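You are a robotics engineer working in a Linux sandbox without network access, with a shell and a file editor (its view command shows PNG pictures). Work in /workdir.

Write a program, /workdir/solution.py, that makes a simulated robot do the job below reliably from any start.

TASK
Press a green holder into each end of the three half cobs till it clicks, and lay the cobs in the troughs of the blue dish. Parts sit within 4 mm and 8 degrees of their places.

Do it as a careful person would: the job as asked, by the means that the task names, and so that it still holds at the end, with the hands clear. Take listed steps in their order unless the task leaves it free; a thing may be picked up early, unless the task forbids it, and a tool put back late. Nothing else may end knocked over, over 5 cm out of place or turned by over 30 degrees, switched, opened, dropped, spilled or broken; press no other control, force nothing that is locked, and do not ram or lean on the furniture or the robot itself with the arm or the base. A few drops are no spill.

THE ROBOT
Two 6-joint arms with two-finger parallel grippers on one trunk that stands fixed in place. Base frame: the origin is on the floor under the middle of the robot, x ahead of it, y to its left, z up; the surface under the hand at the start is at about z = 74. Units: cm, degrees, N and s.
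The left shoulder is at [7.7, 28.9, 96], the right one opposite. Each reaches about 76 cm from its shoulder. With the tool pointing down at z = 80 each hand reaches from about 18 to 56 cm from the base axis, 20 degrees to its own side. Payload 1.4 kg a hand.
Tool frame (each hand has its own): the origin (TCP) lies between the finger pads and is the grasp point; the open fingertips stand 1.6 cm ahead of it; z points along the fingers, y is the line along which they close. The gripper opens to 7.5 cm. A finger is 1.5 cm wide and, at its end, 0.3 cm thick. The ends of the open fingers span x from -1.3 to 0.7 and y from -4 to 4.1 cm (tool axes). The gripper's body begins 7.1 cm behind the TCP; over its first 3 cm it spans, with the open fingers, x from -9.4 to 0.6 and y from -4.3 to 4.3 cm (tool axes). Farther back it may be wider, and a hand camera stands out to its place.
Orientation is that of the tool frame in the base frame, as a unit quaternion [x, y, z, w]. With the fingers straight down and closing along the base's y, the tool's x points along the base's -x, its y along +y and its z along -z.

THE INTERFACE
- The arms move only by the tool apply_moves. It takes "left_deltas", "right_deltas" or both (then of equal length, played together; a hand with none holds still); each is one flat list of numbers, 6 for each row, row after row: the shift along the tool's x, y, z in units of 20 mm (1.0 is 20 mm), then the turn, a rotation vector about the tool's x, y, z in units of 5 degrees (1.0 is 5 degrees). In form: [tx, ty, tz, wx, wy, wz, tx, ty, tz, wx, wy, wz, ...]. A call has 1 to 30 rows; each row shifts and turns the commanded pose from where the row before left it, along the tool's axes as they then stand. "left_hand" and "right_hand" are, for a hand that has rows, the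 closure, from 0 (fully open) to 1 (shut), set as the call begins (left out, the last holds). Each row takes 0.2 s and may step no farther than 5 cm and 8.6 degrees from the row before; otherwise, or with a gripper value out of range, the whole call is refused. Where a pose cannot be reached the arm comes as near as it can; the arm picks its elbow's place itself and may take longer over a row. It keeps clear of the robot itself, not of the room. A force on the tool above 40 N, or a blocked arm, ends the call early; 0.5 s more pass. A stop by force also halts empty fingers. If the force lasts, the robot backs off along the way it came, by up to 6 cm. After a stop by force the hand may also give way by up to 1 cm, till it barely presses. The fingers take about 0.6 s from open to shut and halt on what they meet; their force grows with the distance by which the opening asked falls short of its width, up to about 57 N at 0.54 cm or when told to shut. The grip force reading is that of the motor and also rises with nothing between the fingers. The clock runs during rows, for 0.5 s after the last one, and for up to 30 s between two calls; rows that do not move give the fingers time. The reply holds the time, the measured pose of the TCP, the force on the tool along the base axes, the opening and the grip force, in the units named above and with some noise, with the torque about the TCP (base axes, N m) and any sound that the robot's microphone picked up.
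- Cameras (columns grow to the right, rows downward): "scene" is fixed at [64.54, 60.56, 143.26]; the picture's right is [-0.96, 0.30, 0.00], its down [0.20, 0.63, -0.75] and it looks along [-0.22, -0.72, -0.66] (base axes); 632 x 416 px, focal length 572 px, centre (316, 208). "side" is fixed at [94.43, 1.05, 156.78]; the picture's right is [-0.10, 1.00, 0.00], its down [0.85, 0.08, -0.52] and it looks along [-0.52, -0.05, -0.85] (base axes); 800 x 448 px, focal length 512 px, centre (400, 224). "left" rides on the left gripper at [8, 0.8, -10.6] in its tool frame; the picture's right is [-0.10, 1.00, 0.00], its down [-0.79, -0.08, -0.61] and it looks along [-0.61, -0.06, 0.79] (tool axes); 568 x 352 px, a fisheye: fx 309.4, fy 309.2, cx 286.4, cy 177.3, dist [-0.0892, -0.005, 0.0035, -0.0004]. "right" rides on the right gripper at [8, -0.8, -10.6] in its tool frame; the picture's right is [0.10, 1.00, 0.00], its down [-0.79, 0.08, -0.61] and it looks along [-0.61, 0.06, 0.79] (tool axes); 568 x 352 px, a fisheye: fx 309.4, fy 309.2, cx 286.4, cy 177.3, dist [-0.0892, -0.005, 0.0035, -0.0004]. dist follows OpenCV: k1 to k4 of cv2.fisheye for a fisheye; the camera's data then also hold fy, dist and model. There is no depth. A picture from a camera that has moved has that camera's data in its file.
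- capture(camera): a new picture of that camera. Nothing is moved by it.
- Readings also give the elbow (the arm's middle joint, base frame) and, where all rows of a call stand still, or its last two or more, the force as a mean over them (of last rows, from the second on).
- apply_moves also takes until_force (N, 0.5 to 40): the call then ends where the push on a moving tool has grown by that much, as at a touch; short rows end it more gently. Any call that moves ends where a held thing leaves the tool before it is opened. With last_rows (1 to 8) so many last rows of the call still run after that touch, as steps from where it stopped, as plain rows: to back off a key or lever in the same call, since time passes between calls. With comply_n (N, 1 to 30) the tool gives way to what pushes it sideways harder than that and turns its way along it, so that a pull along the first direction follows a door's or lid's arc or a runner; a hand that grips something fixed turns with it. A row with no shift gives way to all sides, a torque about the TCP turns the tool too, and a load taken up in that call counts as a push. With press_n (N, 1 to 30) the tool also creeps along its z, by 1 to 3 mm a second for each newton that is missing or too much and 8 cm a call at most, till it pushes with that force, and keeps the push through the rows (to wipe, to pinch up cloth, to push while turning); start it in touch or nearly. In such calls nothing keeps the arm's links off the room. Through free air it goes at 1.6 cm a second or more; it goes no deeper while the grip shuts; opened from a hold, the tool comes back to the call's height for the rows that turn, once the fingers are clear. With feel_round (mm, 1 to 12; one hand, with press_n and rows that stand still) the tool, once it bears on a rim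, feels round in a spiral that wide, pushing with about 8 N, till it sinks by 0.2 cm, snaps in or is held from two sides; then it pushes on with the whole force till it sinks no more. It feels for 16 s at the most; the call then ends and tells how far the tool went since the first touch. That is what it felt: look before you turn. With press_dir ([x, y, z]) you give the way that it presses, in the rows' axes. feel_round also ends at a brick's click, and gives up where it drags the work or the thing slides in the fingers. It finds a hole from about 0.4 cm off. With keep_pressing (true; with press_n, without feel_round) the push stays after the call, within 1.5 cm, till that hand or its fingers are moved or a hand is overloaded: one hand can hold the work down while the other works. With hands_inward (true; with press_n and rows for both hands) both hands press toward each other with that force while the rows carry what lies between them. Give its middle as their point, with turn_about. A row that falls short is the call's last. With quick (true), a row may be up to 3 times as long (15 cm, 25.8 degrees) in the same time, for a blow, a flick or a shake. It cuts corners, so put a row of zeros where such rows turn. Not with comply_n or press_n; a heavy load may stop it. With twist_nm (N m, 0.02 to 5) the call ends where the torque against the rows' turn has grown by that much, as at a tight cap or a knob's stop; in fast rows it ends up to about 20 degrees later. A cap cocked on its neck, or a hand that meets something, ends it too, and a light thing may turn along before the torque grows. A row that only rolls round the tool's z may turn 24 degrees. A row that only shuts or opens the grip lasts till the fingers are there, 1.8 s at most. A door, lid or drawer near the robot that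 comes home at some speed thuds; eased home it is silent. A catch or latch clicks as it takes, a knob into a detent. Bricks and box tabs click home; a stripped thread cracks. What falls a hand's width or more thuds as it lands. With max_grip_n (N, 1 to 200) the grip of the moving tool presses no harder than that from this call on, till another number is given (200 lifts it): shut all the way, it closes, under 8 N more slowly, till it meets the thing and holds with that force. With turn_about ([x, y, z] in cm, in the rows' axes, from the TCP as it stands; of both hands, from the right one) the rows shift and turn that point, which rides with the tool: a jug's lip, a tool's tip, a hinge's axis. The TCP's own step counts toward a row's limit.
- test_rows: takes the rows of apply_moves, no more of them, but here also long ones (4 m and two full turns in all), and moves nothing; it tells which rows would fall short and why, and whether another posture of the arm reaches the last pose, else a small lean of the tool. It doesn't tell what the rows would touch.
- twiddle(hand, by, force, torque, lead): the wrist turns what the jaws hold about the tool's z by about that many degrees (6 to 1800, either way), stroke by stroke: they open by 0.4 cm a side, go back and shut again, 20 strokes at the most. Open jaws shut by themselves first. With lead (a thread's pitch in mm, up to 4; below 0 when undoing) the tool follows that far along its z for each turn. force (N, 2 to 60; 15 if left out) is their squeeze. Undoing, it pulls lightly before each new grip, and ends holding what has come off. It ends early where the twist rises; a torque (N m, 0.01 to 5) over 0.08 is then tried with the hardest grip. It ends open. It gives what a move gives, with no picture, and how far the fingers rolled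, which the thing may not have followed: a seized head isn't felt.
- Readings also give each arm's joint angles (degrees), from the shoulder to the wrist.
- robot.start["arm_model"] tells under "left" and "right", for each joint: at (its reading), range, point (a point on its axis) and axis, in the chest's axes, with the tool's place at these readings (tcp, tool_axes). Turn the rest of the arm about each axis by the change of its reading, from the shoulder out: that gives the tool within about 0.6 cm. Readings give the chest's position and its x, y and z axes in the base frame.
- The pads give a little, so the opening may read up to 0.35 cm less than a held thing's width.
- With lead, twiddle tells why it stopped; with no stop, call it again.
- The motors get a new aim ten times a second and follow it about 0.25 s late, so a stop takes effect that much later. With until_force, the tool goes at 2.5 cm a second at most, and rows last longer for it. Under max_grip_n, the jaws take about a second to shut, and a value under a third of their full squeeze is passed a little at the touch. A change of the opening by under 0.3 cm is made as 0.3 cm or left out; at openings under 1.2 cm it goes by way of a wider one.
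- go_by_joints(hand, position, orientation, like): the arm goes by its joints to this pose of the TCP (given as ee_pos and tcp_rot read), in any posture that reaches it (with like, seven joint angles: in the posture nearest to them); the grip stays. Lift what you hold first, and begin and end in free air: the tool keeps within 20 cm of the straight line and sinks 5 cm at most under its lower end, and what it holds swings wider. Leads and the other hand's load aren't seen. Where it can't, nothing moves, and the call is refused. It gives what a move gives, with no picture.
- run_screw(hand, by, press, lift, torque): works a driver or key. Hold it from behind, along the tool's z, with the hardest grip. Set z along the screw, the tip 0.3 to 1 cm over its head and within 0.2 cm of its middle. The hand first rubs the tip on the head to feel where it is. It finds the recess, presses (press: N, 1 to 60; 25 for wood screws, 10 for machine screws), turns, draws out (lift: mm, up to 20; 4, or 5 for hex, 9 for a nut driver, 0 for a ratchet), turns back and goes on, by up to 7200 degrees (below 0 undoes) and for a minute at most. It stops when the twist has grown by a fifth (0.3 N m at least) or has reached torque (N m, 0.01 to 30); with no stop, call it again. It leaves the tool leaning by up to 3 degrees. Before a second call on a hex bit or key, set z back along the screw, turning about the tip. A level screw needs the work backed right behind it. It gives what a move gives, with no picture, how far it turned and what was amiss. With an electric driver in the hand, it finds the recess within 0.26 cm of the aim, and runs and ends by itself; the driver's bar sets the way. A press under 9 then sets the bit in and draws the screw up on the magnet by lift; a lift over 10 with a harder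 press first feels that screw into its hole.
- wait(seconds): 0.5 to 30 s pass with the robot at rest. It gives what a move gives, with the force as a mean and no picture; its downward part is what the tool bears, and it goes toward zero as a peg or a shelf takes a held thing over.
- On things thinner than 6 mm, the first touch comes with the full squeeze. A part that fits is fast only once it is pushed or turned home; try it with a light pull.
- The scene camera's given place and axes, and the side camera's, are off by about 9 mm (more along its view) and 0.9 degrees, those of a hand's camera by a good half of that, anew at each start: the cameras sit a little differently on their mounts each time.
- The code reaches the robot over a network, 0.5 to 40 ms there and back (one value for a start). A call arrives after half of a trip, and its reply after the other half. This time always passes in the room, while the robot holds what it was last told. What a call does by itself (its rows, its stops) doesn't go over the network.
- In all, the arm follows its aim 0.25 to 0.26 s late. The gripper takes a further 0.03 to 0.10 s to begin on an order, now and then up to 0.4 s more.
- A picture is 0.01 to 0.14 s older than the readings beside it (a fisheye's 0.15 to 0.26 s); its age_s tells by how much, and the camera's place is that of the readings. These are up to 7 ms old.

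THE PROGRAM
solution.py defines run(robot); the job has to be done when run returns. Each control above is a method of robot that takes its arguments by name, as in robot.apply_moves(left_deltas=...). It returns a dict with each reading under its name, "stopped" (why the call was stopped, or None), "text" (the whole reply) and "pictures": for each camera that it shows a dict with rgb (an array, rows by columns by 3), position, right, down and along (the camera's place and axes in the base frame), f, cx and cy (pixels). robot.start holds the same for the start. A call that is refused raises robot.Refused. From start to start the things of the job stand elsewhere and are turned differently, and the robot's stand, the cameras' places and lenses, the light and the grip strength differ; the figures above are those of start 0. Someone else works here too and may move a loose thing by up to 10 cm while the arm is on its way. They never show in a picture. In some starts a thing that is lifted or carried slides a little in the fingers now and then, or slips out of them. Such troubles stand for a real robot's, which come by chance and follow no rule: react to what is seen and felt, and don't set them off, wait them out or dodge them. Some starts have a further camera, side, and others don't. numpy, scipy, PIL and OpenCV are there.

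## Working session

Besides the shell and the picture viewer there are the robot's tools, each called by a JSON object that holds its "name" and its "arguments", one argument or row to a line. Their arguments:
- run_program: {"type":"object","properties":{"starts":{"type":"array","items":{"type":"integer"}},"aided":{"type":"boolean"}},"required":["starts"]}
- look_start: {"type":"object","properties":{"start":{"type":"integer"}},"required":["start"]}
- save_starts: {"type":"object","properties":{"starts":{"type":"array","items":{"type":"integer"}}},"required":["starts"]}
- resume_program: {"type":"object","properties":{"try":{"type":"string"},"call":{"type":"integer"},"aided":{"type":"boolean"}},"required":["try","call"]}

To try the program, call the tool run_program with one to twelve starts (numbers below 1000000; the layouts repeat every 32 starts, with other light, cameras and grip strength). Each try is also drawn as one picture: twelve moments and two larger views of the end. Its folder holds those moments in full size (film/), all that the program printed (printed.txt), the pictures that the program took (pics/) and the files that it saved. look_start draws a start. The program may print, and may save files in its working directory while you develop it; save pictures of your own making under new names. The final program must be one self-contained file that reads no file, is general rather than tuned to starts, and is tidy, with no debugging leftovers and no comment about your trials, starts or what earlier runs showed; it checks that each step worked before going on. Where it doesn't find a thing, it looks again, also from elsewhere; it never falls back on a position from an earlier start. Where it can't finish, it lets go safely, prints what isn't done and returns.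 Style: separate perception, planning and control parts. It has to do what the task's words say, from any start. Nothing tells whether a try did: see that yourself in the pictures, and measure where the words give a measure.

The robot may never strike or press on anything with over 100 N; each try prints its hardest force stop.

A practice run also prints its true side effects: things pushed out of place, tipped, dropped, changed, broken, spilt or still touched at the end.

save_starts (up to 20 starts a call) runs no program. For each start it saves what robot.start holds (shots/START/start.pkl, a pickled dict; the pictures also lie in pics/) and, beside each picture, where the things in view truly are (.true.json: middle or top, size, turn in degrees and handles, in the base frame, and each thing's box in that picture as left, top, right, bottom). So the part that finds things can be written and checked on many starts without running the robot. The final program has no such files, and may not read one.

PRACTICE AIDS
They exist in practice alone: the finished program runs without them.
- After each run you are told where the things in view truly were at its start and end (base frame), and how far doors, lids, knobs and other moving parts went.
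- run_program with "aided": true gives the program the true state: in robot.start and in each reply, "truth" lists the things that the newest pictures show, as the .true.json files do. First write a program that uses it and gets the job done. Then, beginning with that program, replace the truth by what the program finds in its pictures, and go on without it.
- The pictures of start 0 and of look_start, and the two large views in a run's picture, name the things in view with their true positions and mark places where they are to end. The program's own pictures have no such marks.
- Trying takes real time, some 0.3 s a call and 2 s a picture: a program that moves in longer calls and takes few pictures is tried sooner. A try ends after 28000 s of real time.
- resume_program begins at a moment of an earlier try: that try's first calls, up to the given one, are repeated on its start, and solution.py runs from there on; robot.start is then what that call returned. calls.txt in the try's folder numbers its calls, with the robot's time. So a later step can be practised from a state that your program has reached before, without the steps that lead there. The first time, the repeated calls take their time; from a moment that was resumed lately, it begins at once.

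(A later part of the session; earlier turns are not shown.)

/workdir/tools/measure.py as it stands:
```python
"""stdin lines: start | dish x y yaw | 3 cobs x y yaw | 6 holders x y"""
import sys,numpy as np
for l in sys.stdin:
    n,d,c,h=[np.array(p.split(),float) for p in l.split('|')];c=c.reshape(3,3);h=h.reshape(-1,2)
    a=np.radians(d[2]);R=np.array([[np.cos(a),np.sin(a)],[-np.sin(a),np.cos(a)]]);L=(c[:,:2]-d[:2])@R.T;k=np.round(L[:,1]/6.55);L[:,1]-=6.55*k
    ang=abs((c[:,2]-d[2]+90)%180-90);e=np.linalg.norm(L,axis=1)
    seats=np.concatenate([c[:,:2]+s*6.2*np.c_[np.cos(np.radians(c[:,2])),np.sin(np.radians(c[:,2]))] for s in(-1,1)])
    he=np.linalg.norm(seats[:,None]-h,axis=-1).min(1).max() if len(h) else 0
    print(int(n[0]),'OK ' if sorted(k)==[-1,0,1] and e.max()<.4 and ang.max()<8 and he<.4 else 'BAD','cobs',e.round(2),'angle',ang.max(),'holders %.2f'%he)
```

{"name": "run_program", "arguments": {
  "starts": [1032,1033,1034,1035,1036,1040,1041,1042,1043,1045]
}}

```text
start 1032: the program ran to its end; ended at 885 s after 576 calls; force stops 0; side effects: none; picture: runs/033_start1032/film.png
truly, at the start (base frame, cm): corn dish middle [53.2, -5.2, 75.0], turned -135.0 degrees; half corn cob middle [53.7, 13.7, 76.2], turned 125.0 degrees; half corn cob middle [41.6, 6.7, 76.2], turned -148.0 degrees; half corn cob middle [28.9, -6.5, 76.2], turned -41.0 degrees; corn holder middle [60.0, 20.1, 74.9], turned -135.0 degrees; corn holder middle [61.9, 3.8, 74.9], turned -49.0 degrees; corn holder middle [68.2, 11.2, 74.9], turned -134.0 degrees; corn holder middle [41.1, -13.6, 74.9], turned -31.0 degrees; corn holder middle [27.4, -14.6, 74.9], turned -2.0 degrees; corn holder middle [44.8, -24.4, 74.9], turned 62.0 degrees;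 crooked bamboo piece middle [19.6, -20.4, 75.0], turned -45.0 degrees; zigzag bamboo piece middle [27.8, -29.9, 75.0], turned -133.0 degrees; tee bamboo piece middle [17.0, -32.2, 75.0], turned -47.0 degrees; thick bamboo piece middle [25.1, -40.4, 75.0], turned 41.0 degrees; leaflet middle [68.0, -21.7, 87.3], turned -135.0 degrees
truly, at the end (base frame, cm): corn dish middle [53.3, -5.2, 75.0], turned -135.0 degrees; half corn cob middle [48.7, -0.5, 77.0], turned -135.0 degrees; half corn cob middle [53.4, -5.2, 77.0], turned -135.0 degrees; half corn cob middle [58.0, -9.9, 77.0], turned -135.0 degrees; corn holder middle [62.3, -5.5, 77.0], turned -45.0 degrees; corn holder middle [57.7, -0.8, 76.9], turned -45.0 degrees; corn holder middle [49.0, -9.6, 76.9], turned 135.0 degrees; corn holder middle [44.3, -4.9, 77.0], turned 135.0 degrees; corn holder middle [53.6, -14.3, 77.0], turned -45.0 degrees; corn holder middle [53.1, 3.9, 77.0], turned -45.0 degrees; zigzag bamboo piece middle [27.8, -29.9, 75.0], turned -133.0 degrees; thick bamboo piece middle [25.1, -40.4, 75.0], turned 41.0 degrees; crooked bamboo piece middle [19.6, -20.4, 75.0], turned -45.0 degrees; tee bamboo piece middle [17.0, -32.2, 75.0], turned -47.0 degrees; leaflet middle [26.6, -63.4, 87.3], turned -135.0 degrees; iron frame middle [11.0, -47.7, 74.9], turned -135.0 degrees
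Trouble: a cob is not where it was
Trouble: something is in the way of the left hand
Trouble: stopped in row 3 (left hand): the held thing left the tool; the commanded pose is now the measured one
Trouble: the holder did not click in
Trouble: something is in the way of the left hand
Done.

start 1033: the program ran to its end; ended at 739 s after 458 calls; force stops 0; side effects: none; picture: runs/033_start1033/film.png
truly, at the start (base frame, cm): corn dish middle [56.1, -1.9, 75.0], turned -131.0 degrees; half corn cob middle [54.3, 21.8, 76.2], turned -164.0 degrees; half corn cob middle [43.1, 11.1, 76.2], turned -138.0 degrees; half corn cob middle [32.1, -5.3, 76.2], turned 45.0 degrees; corn holder middle [61.4, 17.4, 74.9], turned -113.0 degrees; corn holder middle [69.8, 0.3, 74.9], turned -54.0 degrees; corn holder middle [69.7, 15.7, 74.9], turned -158.0 degrees; corn holder middle [44.0, -9.3, 74.9], turned -21.0 degrees; corn holder middle [36.2, -12.8, 74.9], turned 50.0 degrees; corn holder middle [42.3, -19.3, 74.9], turned 85.0 degrees; crooked bamboo piece middle [23.1, -16.9, 75.0], turned -45.0 degrees; zigzag bamboo piece middle [31.3, -26.4, 75.0], turned -133.0 degrees; tee bamboo piece middle [20.5, -28.7, 75.0], turned -47.0 degrees; hooked bamboo piece middle [14.0, -20.4, 75.0], turned -131.0 degrees; thick bamboo piece middle [28.6, -36.8, 75.0], turned 41.0 degrees; long bamboo piece middle [8.7, -29.6, 75.0], turned -132.0 degrees
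truly, at the end (base frame, cm): corn dish middle [56.1, -1.9, 75.0], turned -131.0 degrees; half corn cob middle [51.0, 2.5, 77.0], turned -131.0 degrees; half corn cob middle [61.0, -6.2, 76.9], turned -130.0 degrees; half corn cob middle [56.2, -1.8, 76.9], turned 50.0 degrees; corn holder middle [47.0, -2.2, 77.0], turned 140.0 degrees; corn holder middle [60.2, 3.0, 76.9], turned 140.0 degrees; corn holder middle [55.0, 7.2, 77.0], turned -41.0 degrees; corn holder middle [52.1, -6.5, 76.9], turned -40.0 degrees; corn holder middle [57.0, -10.9, 76.9], turned -40.0 degrees; corn holder middle [65.0, -1.5, 76.9], turned 140.0 degrees; zigzag bamboo piece middle [31.3, -26.4, 75.0], turned -133.0 degrees; thick bamboo piece middle [28.6, -36.8, 75.0], turned 41.0 degrees; tee bamboo piece middle [20.5, -28.7, 75.0], turned -47.0 degrees; crooked bamboo piece middle [23.1, -16.9, 75.0], turned -45.0 degrees; hooked bamboo piece middle [14.0, -20.4, 75.0], turned -131.0 degrees; leaflet middle [30.2, -59.9, 87.3], turned -135.0 degrees
Done.

start 1034: the program ran to its end; ended at 756 s after 468 calls; force stops 0; side effects: none; picture: runs/033_start1034/film.png
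truly, at the start (base frame, cm): corn dish middle [53.4, -2.4, 75.0], turned -132.0 degrees; half corn cob middle [56.3, 22.6, 76.2], turned 88.0 degrees; half corn cob middle [44.5, 10.8, 76.2], turned -132.0 degrees; half corn cob middle [28.1, -11.4, 76.2], turned 144.0 degrees; corn holder middle [60.8, 14.1, 74.9], turned -129.0 degrees; corn holder middle [62.9, 8.0, 74.9], turned -63.0 degrees; corn holder middle [71.3, 11.5, 74.9], turned -129.0 degrees; corn holder middle [37.8, -10.1, 74.9], turned -4.0 degrees; corn holder middle [38.1, -20.2, 74.9], turned 38.0 degrees; corn holder middle [45.1, -23.6, 74.9], turned 54.0 degrees; crooked bamboo piece middle [19.6, -20.4, 75.0], turned -45.0 degrees; zigzag bamboo piece middle [27.8, -29.9, 75.0], turned -133.0 degrees; tee bamboo piece middle [17.0, -32.2, 75.0], turned -47.0 degrees; thick bamboo piece middle [25.1, -40.4, 75.0], turned 41.0 degrees; leaflet middle [67.4, -22.0, 87.3], turned -136.0 degrees
truly, at the end (base frame, cm): corn dish middle [53.4, -2.3, 75.0], turned -132.0 degrees; half corn cob middle [48.6, 2.1, 76.9], turned -132.0 degrees; half corn cob middle [58.4, -6.8, 76.9], turned -132.0 degrees; half corn cob middle [53.3, -2.4, 77.0], turned 49.0 degrees; corn holder middle [54.2, -11.4, 76.9], turned -42.0 degrees; corn holder middle [62.5, -2.2, 76.9], turned 138.0 degrees; corn holder middle [57.4, 2.3, 77.0], turned -41.0 degrees; corn holder middle [49.1, -7.0, 77.0], turned -41.0 degrees; corn holder middle [52.8, 6.7, 76.9], turned -42.0 degrees; corn holder middle [44.5, -2.6, 76.9], turned 138.0 degrees; zigzag bamboo piece middle [27.8, -29.9, 75.0], turned -133.0 degrees; thick bamboo piece middle [25.1, -40.4, 75.0], turned 41.0 degrees; tee bamboo piece middle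 [17.0, -32.2, 75.0], turned -47.0 degrees; crooked bamboo piece middle [19.6, -20.4, 75.0], turned -45.0 degrees; hooked bamboo piece middle [10.5, -23.9, 75.0], turned -131.0 degrees; leaflet middle [26.6, -63.4, 87.3], turned -135.0 degrees
Trouble: a holder is not where it was
Done.

start 1035: the program ran to its end; ended at 741 s after 472 calls; force stops 0; side effects: none; picture: runs/033_start1035/film.png
truly, at the start (base frame, cm): corn dish middle [50.0, -8.7, 75.0], turned -133.0 degrees; half corn cob middle [54.8, 15.9, 76.2], turned -127.0 degrees; half corn cob middle [39.3, 7.1, 76.2], turned 66.0 degrees; half corn cob middle [26.5, -3.8, 76.2], turned -118.0 degrees; corn holder middle [45.6, 15.8, 74.9], turned -137.0 degrees; corn holder middle [61.0, -1.0, 74.9], turned -90.0 degrees; corn holder middle [63.0, 9.4, 74.9], turned -153.0 degrees; corn holder middle [31.9, -12.4, 74.9], turned -34.0 degrees; corn holder middle [37.5, -18.1, 74.9], turned 0.0 degrees; corn holder middle [43.2, -27.1, 74.9], turned 79.0 degrees; crooked bamboo piece middle [16.1, -24.0, 75.0], turned -45.0 degrees; zigzag bamboo piece middle [24.3, -33.4, 75.0], turned -133.0 degrees; tee bamboo piece middle [13.4, -35.8, 75.0], turned -47.0 degrees; thick bamboo piece middle [21.6, -43.9, 75.0], turned 41.0 degrees; leaflet middle [65.5, -24.5, 87.3], turned -135.0 degrees
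truly, at the end (base frame, cm): corn dish middle [50.0, -8.7, 75.0], turned -133.0 degrees; half corn cob middle [50.0, -8.6, 76.9], turned -133.0 degrees; half corn cob middle [54.5, -13.4, 76.9], turned 47.0 degrees; half corn cob middle [45.2, -4.0, 77.0], turned 47.0 degrees; corn holder middle [50.3, -17.9, 76.9], turned -43.0 degrees; corn holder middle [45.8, -13.1, 76.9], turned -43.0 degrees; corn holder middle [58.8, -8.8, 76.9], turned -43.0 degrees; corn holder middle [40.9, -8.6, 77.0], turned 137.0 degrees; corn holder middle [54.3, -4.0, 76.9], turned -43.0 degrees; corn holder middle [49.4, 0.5, 77.0], turned 137.0 degrees; zigzag bamboo piece middle [24.3, -33.4, 75.0], turned -133.0 degrees; crooked bamboo piece middle [16.1, -24.0, 75.0], turned -45.0 degrees; thick bamboo piece middle [21.6, -43.9, 75.0], turned 41.0 degrees; tee bamboo piece middle [13.4, -35.8, 75.0], turned -47.0 degrees; leaflet middle [65.5, -24.5, 87.3], turned -135.0 degrees; iron frame middle [7.4, -51.3, 74.9], turned -135.0 degrees
Trouble: a holder is not where it was
Done.

start 1036: the program ran to its end; ended at 709 s after 446 calls; force stops 0; side effects: none; picture: runs/033_start1036/film.png
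truly, at the start (base frame, cm): corn dish middle [49.4, -7.0, 75.0], turned -134.0 degrees; half corn cob middle [50.9, 13.8, 76.2], turned -109.0 degrees; half corn cob middle [38.3, 6.4, 76.2], turned -144.0 degrees; half corn cob middle [26.4, -8.4, 76.2], turned -30.0 degrees; corn holder middle [65.1, 10.3, 74.9], turned -136.0 degrees; corn holder middle [58.0, 8.1, 74.9], turned -46.0 degrees; corn holder middle [68.8, 5.9, 74.9], turned -177.0 degrees; corn holder middle [36.4, -14.6, 74.9], turned -6.0 degrees; corn holder middle [25.0, -19.1, 74.9], turned 30.0 degrees; corn holder middle [43.7, -23.0, 74.9], turned 30.0 degrees; crooked bamboo piece middle [16.1, -24.0, 75.0], turned -45.0 degrees; zigzag bamboo piece middle [24.3, -33.4, 75.0], turned -133.0 degrees; leaflet middle [63.9, -24.5, 87.3], turned -135.0 degrees; tee bamboo piece middle [13.4, -35.8, 75.0], turned -47.0 degrees; thick bamboo piece middle [21.6, -43.9, 75.0], turned 41.0 degrees
truly, at the end (base frame, cm): corn dish middle [49.4, -7.0, 75.0], turned -134.0 degrees; half corn cob middle [44.8, -2.3, 76.9], turned 46.0 degrees; half corn cob middle [54.1, -11.6, 76.9], turned -134.0 degrees; half corn cob middle [49.4, -6.8, 77.0], turned -134.0 degrees; corn holder middle [53.8, -2.4, 77.0], turned -44.0 degrees; corn holder middle [45.1, -11.3, 77.0], turned -44.0 degrees; corn holder middle [40.5, -6.8, 76.9], turned 136.0 degrees; corn holder middle [58.4, -7.2, 76.9], turned -44.0 degrees; corn holder middle [49.8, -16.1, 76.9], turned -44.0 degrees; corn holder middle [49.2, 2.1, 76.9], turned -44.0 degrees; zigzag bamboo piece middle [24.3, -33.4, 75.0], turned -133.0 degrees; thick bamboo piece middle [21.6, -43.9, 75.0], turned 41.0 degrees; crooked bamboo piece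 middle [16.1, -24.0, 75.0], turned -45.0 degrees; tee bamboo piece middle [13.4, -35.8, 75.0], turned -47.0 degrees; leaflet middle [63.9, -24.5, 87.3], turned -135.0 degrees; leaflet middle [23.1, -66.9, 87.3], turned -135.0 degrees
Done.

start 1040: the program ran to its end; ended at 678 s after 433 calls; force stops 0; side effects: none; picture: runs/033_start1040/film.png
truly, at the start (base frame, cm): corn dish middle [48.4, -10.1, 75.0], turned -134.0 degrees; half corn cob middle [48.5, 14.7, 76.2], turned -124.0 degrees; half corn cob middle [39.8, 4.5, 76.2], turned -134.0 degrees; half corn cob middle [29.0, -4.8, 76.2], turned -112.0 degrees; corn holder middle [56.2, 12.2, 74.9], turned -124.0 degrees; corn holder middle [58.2, 0.1, 74.9], turned -95.0 degrees; corn holder middle [70.7, 2.2, 74.9], turned -179.0 degrees; corn holder middle [38.2, -17.8, 74.9], turned 23.0 degrees; corn holder middle [34.9, -14.7, 74.9], turned 45.0 degrees; corn holder middle [41.2, -26.9, 74.9], turned 48.0 degrees; crooked bamboo piece middle [16.1, -24.0, 75.0], turned -45.0 degrees; zigzag bamboo piece middle [24.3, -33.4, 75.0], turned -133.0 degrees; tee bamboo piece middle [13.4, -35.8, 75.0], turned -47.0 degrees; thick bamboo piece middle [21.6, -43.9, 75.0], turned 41.0 degrees; leaflet middle [65.5, -24.5, 87.3], turned -135.0 degrees
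truly, at the end (base frame, cm): corn dish middle [48.4, -10.1, 75.0], turned -134.0 degrees; half corn cob middle [43.5, -5.6, 77.0], turned -134.0 degrees; half corn cob middle [53.2, -14.6, 76.9], turned -134.0 degrees; half corn cob middle [48.5, -10.1, 76.9], turned -134.0 degrees; corn holder middle [57.5, -10.1, 76.9], turned 136.0 degrees; corn holder middle [52.8, -5.6, 76.9], turned 136.0 degrees; corn holder middle [39.2, -10.0, 77.0], turned 136.0 degrees; corn holder middle [44.2, -14.5, 76.9], turned -44.0 degrees; corn holder middle [48.9, -19.0, 76.9], turned -44.0 degrees; corn holder middle [47.8, -1.1, 77.0], turned -44.0 degrees; zigzag bamboo piece middle [24.3, -33.4, 75.0], turned -133.0 degrees; thick bamboo piece middle [21.6, -43.9, 75.0], turned 41.0 degrees; crooked bamboo piece middle [16.1, -24.0, 75.0], turned -45.0 degrees; tee bamboo piece middle [13.4, -35.8, 75.0], turned -47.0 degrees; leaflet middle [65.5, -24.5, 87.3], turned -135.0 degrees; leaflet middle [23.1, -66.9, 87.3], turned -135.0 degrees
Done.

start 1041: the program ran to its end; ended at 749 s after 464 calls; force stops 0; side effects: none; picture: runs/033_start1041/film.png
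truly, at the start (base frame, cm): corn dish middle [52.4, -4.8, 75.0], turned -145.0 degrees; half corn cob middle [54.9, 22.2, 76.2], turned 17.0 degrees; half corn cob middle [41.4, 7.7, 76.2], turned -126.0 degrees; half corn cob middle [26.5, -6.3, 76.2], turned -149.0 degrees; corn holder middle [62.9, 16.7, 74.9], turned -95.0 degrees; corn holder middle [63.3, 3.9, 74.9], turned -38.0 degrees; corn holder middle [74.4, 8.6, 74.9], turned -163.0 degrees; corn holder middle [37.3, -9.4, 74.9], turned 10.0 degrees; corn holder middle [39.9, -28.9, 74.9], turned 30.0 degrees; corn holder middle [40.1, -20.4, 74.9], turned 58.0 degrees; crooked bamboo piece middle [19.6, -20.4, 75.0], turned -45.0 degrees; zigzag bamboo piece middle [27.8, -29.9, 75.0], turned -133.0 degrees; tee bamboo piece middle [17.0, -32.2, 75.0], turned -47.0 degrees; thick bamboo piece middle [25.1, -40.4, 75.0], turned 41.0 degrees; leaflet middle [69.1, -21.0, 87.3], turned -135.0 degrees
truly, at the end (base frame, cm): corn dish middle [52.4, -4.8, 75.0], turned -145.0 degrees; half corn cob middle [52.4, -4.7, 76.9], turned 35.0 degrees; half corn cob middle [56.1, -10.2, 76.9], turned -145.0 degrees; half corn cob middle [48.7, 0.6, 77.0], turned 35.0 degrees; corn holder middle [51.0, -13.7, 76.9], turned -55.0 degrees; corn holder middle [43.6, -2.9, 76.9], turned 125.0 degrees; corn holder middle [61.2, -6.7, 76.9], turned -55.0 degrees; corn holder middle [57.5, -1.2, 76.9], turned -55.0 degrees; corn holder middle [53.8, 4.1, 76.9], turned 125.0 degrees; corn holder middle [47.3, -8.3, 76.9], turned -55.0 degrees; zigzag bamboo piece middle [27.8, -29.9, 75.0], turned -133.0 degrees; thick bamboo piece middle [25.1, -40.4, 75.0], turned 41.0 degrees; tee bamboo piece middle [17.0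, -32.2, 75.0], turned -47.0 degrees; crooked bamboo piece middle [19.6, -20.4, 75.0], turned -45.0 degrees; hooked bamboo piece middle [10.5, -23.9, 75.0], turned -131.0 degrees; iron frame middle [11.0, -47.7, 74.9], turned -135.0 degrees
Done.

start 1042: the program ran to its end; ended at 771 s after 473 calls; force stops 0; side effects: none; picture: runs/033_start1042/film.png
truly, at the start (base frame, cm): corn dish middle [46.1, 32.8, 75.0], turned -92.0 degrees; half corn cob middle [29.3, 55.7, 76.2], turned 118.0 degrees; half corn cob middle [26.0, 41.6, 76.2], turned -95.0 degrees; half corn cob middle [29.8, 12.3, 76.2], turned 12.0 degrees; corn holder middle [39.3, 56.7, 74.9], turned -82.0 degrees; corn holder middle [46.9, 44.4, 74.9], turned -16.0 degrees; corn holder middle [54.9, 58.2, 74.9], turned -72.0 degrees; corn holder middle [29.0, 25.3, 74.9], turned 20.0 degrees; corn holder middle [40.9, 10.6, 74.9], turned 89.0 degrees; corn holder middle [51.9, 12.2, 74.9], turned 114.0 degrees; crooked bamboo piece middle [33.3, -0.6, 75.0], turned 0.0 degrees; hooked bamboo piece middle [29.3, -9.5, 75.0], turned -86.0 degrees; tee bamboo piece middle [39.8, -10.8, 75.0], turned -2.0 degrees; zigzag bamboo piece middle [45.8, -1.5, 75.0], turned -88.0 degrees; long bamboo piece middle [32.1, -19.8, 75.0], turned -87.0 degrees; thick bamboo piece middle [51.3, -10.8, 75.0], turned 86.0 degrees
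truly, at the end (base frame, cm): corn dish middle [46.1, 32.8, 75.0], turned -92.0 degrees; half corn cob middle [46.2, 32.8, 77.0], turned -92.0 degrees; half corn cob middle [52.7, 32.6, 76.9], turned 88.0 degrees; half corn cob middle [39.6, 33.0, 77.0], turned -92.0 degrees; corn holder middle [39.8, 39.2, 76.9], turned -2.0 degrees; corn holder middle [46.4, 39.0, 77.0], turned -2.0 degrees; corn holder middle [39.4, 26.8, 76.9], turned -2.0 degrees; corn holder middle [52.9, 38.8, 76.9], turned -2.0 degrees; corn holder middle [52.4, 26.4, 76.9], turned -2.0 degrees; corn holder middle [46.0, 26.6, 77.0], turned -2.0 degrees; square bamboo piece middle [31.0, -33.2, 75.0], turned -82.0 degrees; long bamboo piece middle [32.1, -19.8, 75.0], turned -87.0 degrees; stepped bamboo piece middle [38.8, -41.2, 75.0], turned -93.0 degrees; iron frame middle [46.5, -26.0, 74.9], turned -90.0 degrees; notched bamboo piece middle [50.8, -41.2, 75.0], turned 3.0 degrees; tee bamboo piece middle [39.8, -10.8, 75.0], turned -2.0 degrees
Done.

start 1043: the program ran to its end; ended at 792 s after 465 calls; force stops 0; side effects: none; picture: runs/033_start1043/film.png
truly, at the start (base frame, cm): corn dish middle [54.2, -3.1, 75.0], turned -136.0 degrees; half corn cob middle [55.1, 21.7, 76.2], turned 70.0 degrees; half corn cob middle [39.2, 6.5, 76.2], turned -160.0 degrees; half corn cob middle [28.7, -6.1, 76.2], turned 92.0 degrees; corn holder middle [62.9, 15.5, 74.9], turned -105.0 degrees; corn holder middle [66.9, -0.7, 74.9], turned -58.0 degrees; corn holder middle [76.2, 6.3, 74.9], turned -170.0 degrees; corn holder middle [41.6, -13.6, 74.9], turned -51.0 degrees; corn holder middle [35.7, -25.4, 74.9], turned 31.0 degrees; corn holder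 middle [48.4, -21.2, 74.9], turned 81.0 degrees; crooked bamboo piece middle [19.6, -20.4, 75.0], turned -45.0 degrees; zigzag bamboo piece middle [27.8, -29.9, 75.0], turned -133.0 degrees; tee bamboo piece middle [17.0, -32.2, 75.0], turned -47.0 degrees; thick bamboo piece middle [25.1, -40.4, 75.0], turned 41.0 degrees; leaflet middle [69.1, -21.0, 87.3], turned -135.0 degrees
truly, at the end (base frame, cm): corn dish middle [54.2, -3.1, 75.0], turned -136.0 degrees; half corn cob middle [54.3, -3.1, 76.9], turned -136.0 degrees; half corn cob middle [58.8, -7.9, 77.0], turned -136.0 degrees; half corn cob middle [49.6, 1.5, 76.9], turned -136.0 degrees; corn holder middle [54.4, -12.2, 77.0], turned -46.0 degrees; corn holder middle [63.3, -3.6, 77.0], turned 134.0 degrees; corn holder middle [58.8, 1.2, 76.9], turned -46.0 degrees; corn holder middle [45.1, -2.8, 76.9], turned 134.0 degrees; corn holder middle [49.9, -7.4, 76.9], turned -46.0 degrees; corn holder middle [54.1, 5.9, 76.9], turned -46.0 degrees; zigzag bamboo piece middle [27.8, -29.9, 75.0], turned -133.0 degrees; thick bamboo piece middle [25.1, -40.4, 75.0], turned 41.0 degrees; crooked bamboo piece middle [19.6, -20.4, 75.0], turned -45.0 degrees; tee bamboo piece middle [17.0, -32.2, 75.0], turned -47.0 degrees; leaflet middle [26.6, -63.4, 87.3], turned -135.0 degrees; iron frame middle [11.0, -47.7, 74.9], turned -135.0 degrees
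Done.

start 1045: the program ran to its end; ended at 795 s after 499 calls; force stops 0; side effects: none; picture: runs/033_start1045/film.png
truly, at the start (base frame, cm): corn dish middle [51.6, -3.7, 75.0], turned -133.0 degrees; half corn cob middle [55.4, 21.2, 76.2], turned 6.0 degrees; half corn cob middle [38.4, 6.5, 76.2], turned -135.0 degrees; half corn cob middle [28.6, -6.1, 76.2], turned -136.0 degrees; corn holder middle [69.5, 13.8, 74.9], turned -112.0 degrees; corn holder middle [57.7, 8.7, 74.9], turned -41.0 degrees; corn holder middle [65.1, 4.0, 74.9], turned -156.0 degrees; corn holder middle [47.7, -16.2, 74.9], turned -34.0 degrees; corn holder middle [35.4, -11.4, 74.9], turned 17.0 degrees; corn holder middle [39.1, -18.8, 74.9], turned 29.0 degrees; crooked bamboo piece middle [19.6, -20.4, 75.0], turned -45.0 degrees; zigzag bamboo piece middle [27.8, -29.9, 75.0], turned -133.0 degrees; tee bamboo piece middle [17.0, -32.2, 75.0], turned -47.0 degrees; thick bamboo piece middle [25.1, -40.4, 75.0], turned 41.0 degrees; leaflet middle [71.4, -17.5, 87.3], turned -136.0 degrees
truly, at the end (base frame, cm): corn dish middle [51.6, -3.7, 75.0], turned -133.0 degrees; half corn cob middle [51.6, -3.6, 77.0], turned -133.0 degrees; half corn cob middle [56.5, -8.2, 76.9], turned -133.0 degrees; half corn cob middle [46.9, 1.0, 76.9], turned 47.0 degrees; corn holder middle [60.8, -3.7, 76.9], turned -44.0 degrees; corn holder middle [47.3, -8.1, 76.9], turned -43.0 degrees; corn holder middle [55.8, 0.9, 76.9], turned -44.0 degrees; corn holder middle [42.6, -3.6, 76.9], turned 137.0 degrees; corn holder middle [52.3, -12.8, 76.9], turned -43.0 degrees; corn holder middle [51.2, 5.5, 76.9], turned -43.0 degrees; zigzag bamboo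 piece middle [27.8, -29.9, 75.0], turned -133.0 degrees; thick bamboo piece middle [25.1, -40.4, 75.0], turned 41.0 degrees; crooked bamboo piece middle [19.6, -20.4, 75.0], turned -45.0 degrees; tee bamboo piece middle [17.0, -32.2, 75.0], turned -47.0 degrees; hooked bamboo piece middle [10.5, -23.9, 75.0], turned -131.0 degrees; leaflet middle [26.6, -63.4, 87.3], turned -135.0 degrees
Done.
```

```bash
cd /workdir && python3 tools/measure.py <<'E'
1032|53.3 -5.2 -135|48.7 -0.5 -135 53.4 -5.2 -135 58.0 -9.9 -135|62.3 -5.5 57.7 -0.8 49.0 -9.6 44.3 -4.9 53.6 -14.3 53.1 3.9
1033|56.1 -1.9 -131|51.0 2.5 -131 61.0 -6.2 -130 56.2 -1.8 50|47.0 -2.2 60.2 3.0 55.0 7.2 52.1 -6.5 57.0 -10.9 65.0 -1.5
1034|53.4 -2.3 -132|48.6 2.1 -132 58.4 -6.8 -132 53.3 -2.4 49|54.2 -11.4 62.5 -2.2 57.4 2.3 49.1 -7.0 52.8 6.7 44.5 -2.6
1035|50.0 -8.7 -133|50.0 -8.6 -133 54.5 -13.4 47 45.2 -4.0 47|50.3 -17.9 45.8 -13.1 58.8 -8.8 40.9 -8.6 54.3 -4.0 49.4 0.5
1036|49.4 -7.0 -134|44.8 -2.3 46 54.1 -11.6 -134 49.4 -6.8 -134|53.8 -2.4 45.1 -11.3 40.5 -6.8 58.4 -7.2 49.8 -16.1 49.2 2.1
1040|48.4 -10.1 -134|43.5 -5.6 -134 53.2 -14.6 -134 48.5 -10.1 -134|57.5 -10.1 52.8 -5.6 39.2 -10.0 44.2 -14.5 48.9 -19.0 47.8 -1.1
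1041|52.4 -4.8 -145|52.4 -4.7 35 56.1 -10.2 -145 48.7 0.6 35|51.0 -13.7 43.6 -2.9 61.2 -6.7 57.5 -1.2 53.8 4.1 47.3 -8.3
1042|46.1 32.8 -92|46.2 32.8 -92 52.7 32.6 88 39.6 33.0 -92|39.8 39.2 46.4 39.0 39.4 26.8 52.9 38.8 52.4 26.4 46.0 26.6
1043|54.2 -3.1 -136|54.3 -3.1 -136 58.8 -7.9 -136 49.6 1.5 -136|54.4 -12.2 63.3 -3.6 58.8 1.2 45.1 -2.8 49.9 -7.4 54.1 5.9
1045|51.6 -3.7 -133|51.6 -3.6 -133 56.5 -8.2 -133 46.9 1.0 47|60.8 -3.7 47.3 -8.1 55.8 0.9 42.6 -3.6 52.3 -12.8 51.2 5.5
E
for d in runs/033_*; do echo "== $d"; cat $d/printed.txt | head -20; done; grep -ic click runs/033_start1032/calls.txt; head -5 runs/033_start1032/calls.txt
```

```text
1032 OK  cobs [0.08 0.1  0.1 ] angle 0.0 holders 0.09
1033 OK  cobs [0.19 0.04 0.14] angle 1.0 holders 0.12
1034 OK  cobs [0.07 0.18 0.14] angle 1.0 holders 0.15
1035 OK  cobs [0.1  0.37 0.23] angle 0.0 holders 0.10
1036 OK  cobs [0.19 0.05 0.2 ] angle 0.0 holders 0.11
1040 OK  cobs [0.19 0.1  0.1 ] angle 0.0 holders 0.06
1041 OK  cobs [0.1  0.07 0.07] angle 0.0 holders 0.06
1042 OK  cobs [0.1  0.06 0.05] angle 0.0 holders 0.08
1043 OK  cobs [0.1  0.1  0.12] angle 0.0 holders 0.10
1045 OK  cobs [0.1  0.11 0.25] angle 0.0 holders 0.10
== runs/033_start1032
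Trouble: a cob is not where it was
Trouble: something is in the way of the left hand
Trouble: stopped in row 3 (left hand): the held thing left the tool; the commanded pose is now the measured one
Trouble: the holder did not click in
Trouble: something is in the way of the left hand
Done.
== runs/033_start1033
Done.
== runs/033_start1034
Trouble: a holder is not where it was
Done.
== runs/033_start1035
Trouble: a holder is not where it was
Done.
== runs/033_start1036
Done.
== runs/033_start1040
Done.
== runs/033_start1041
Done.
== runs/033_start1042
Done.
== runs/033_start1043
Done.
== runs/033_start1045
Done.
0
1 2.8 s apply_moves
2 5.1 s apply_moves
3 5.1 s capture
4 5.2 s capture
5 9.9 s apply_moves
```

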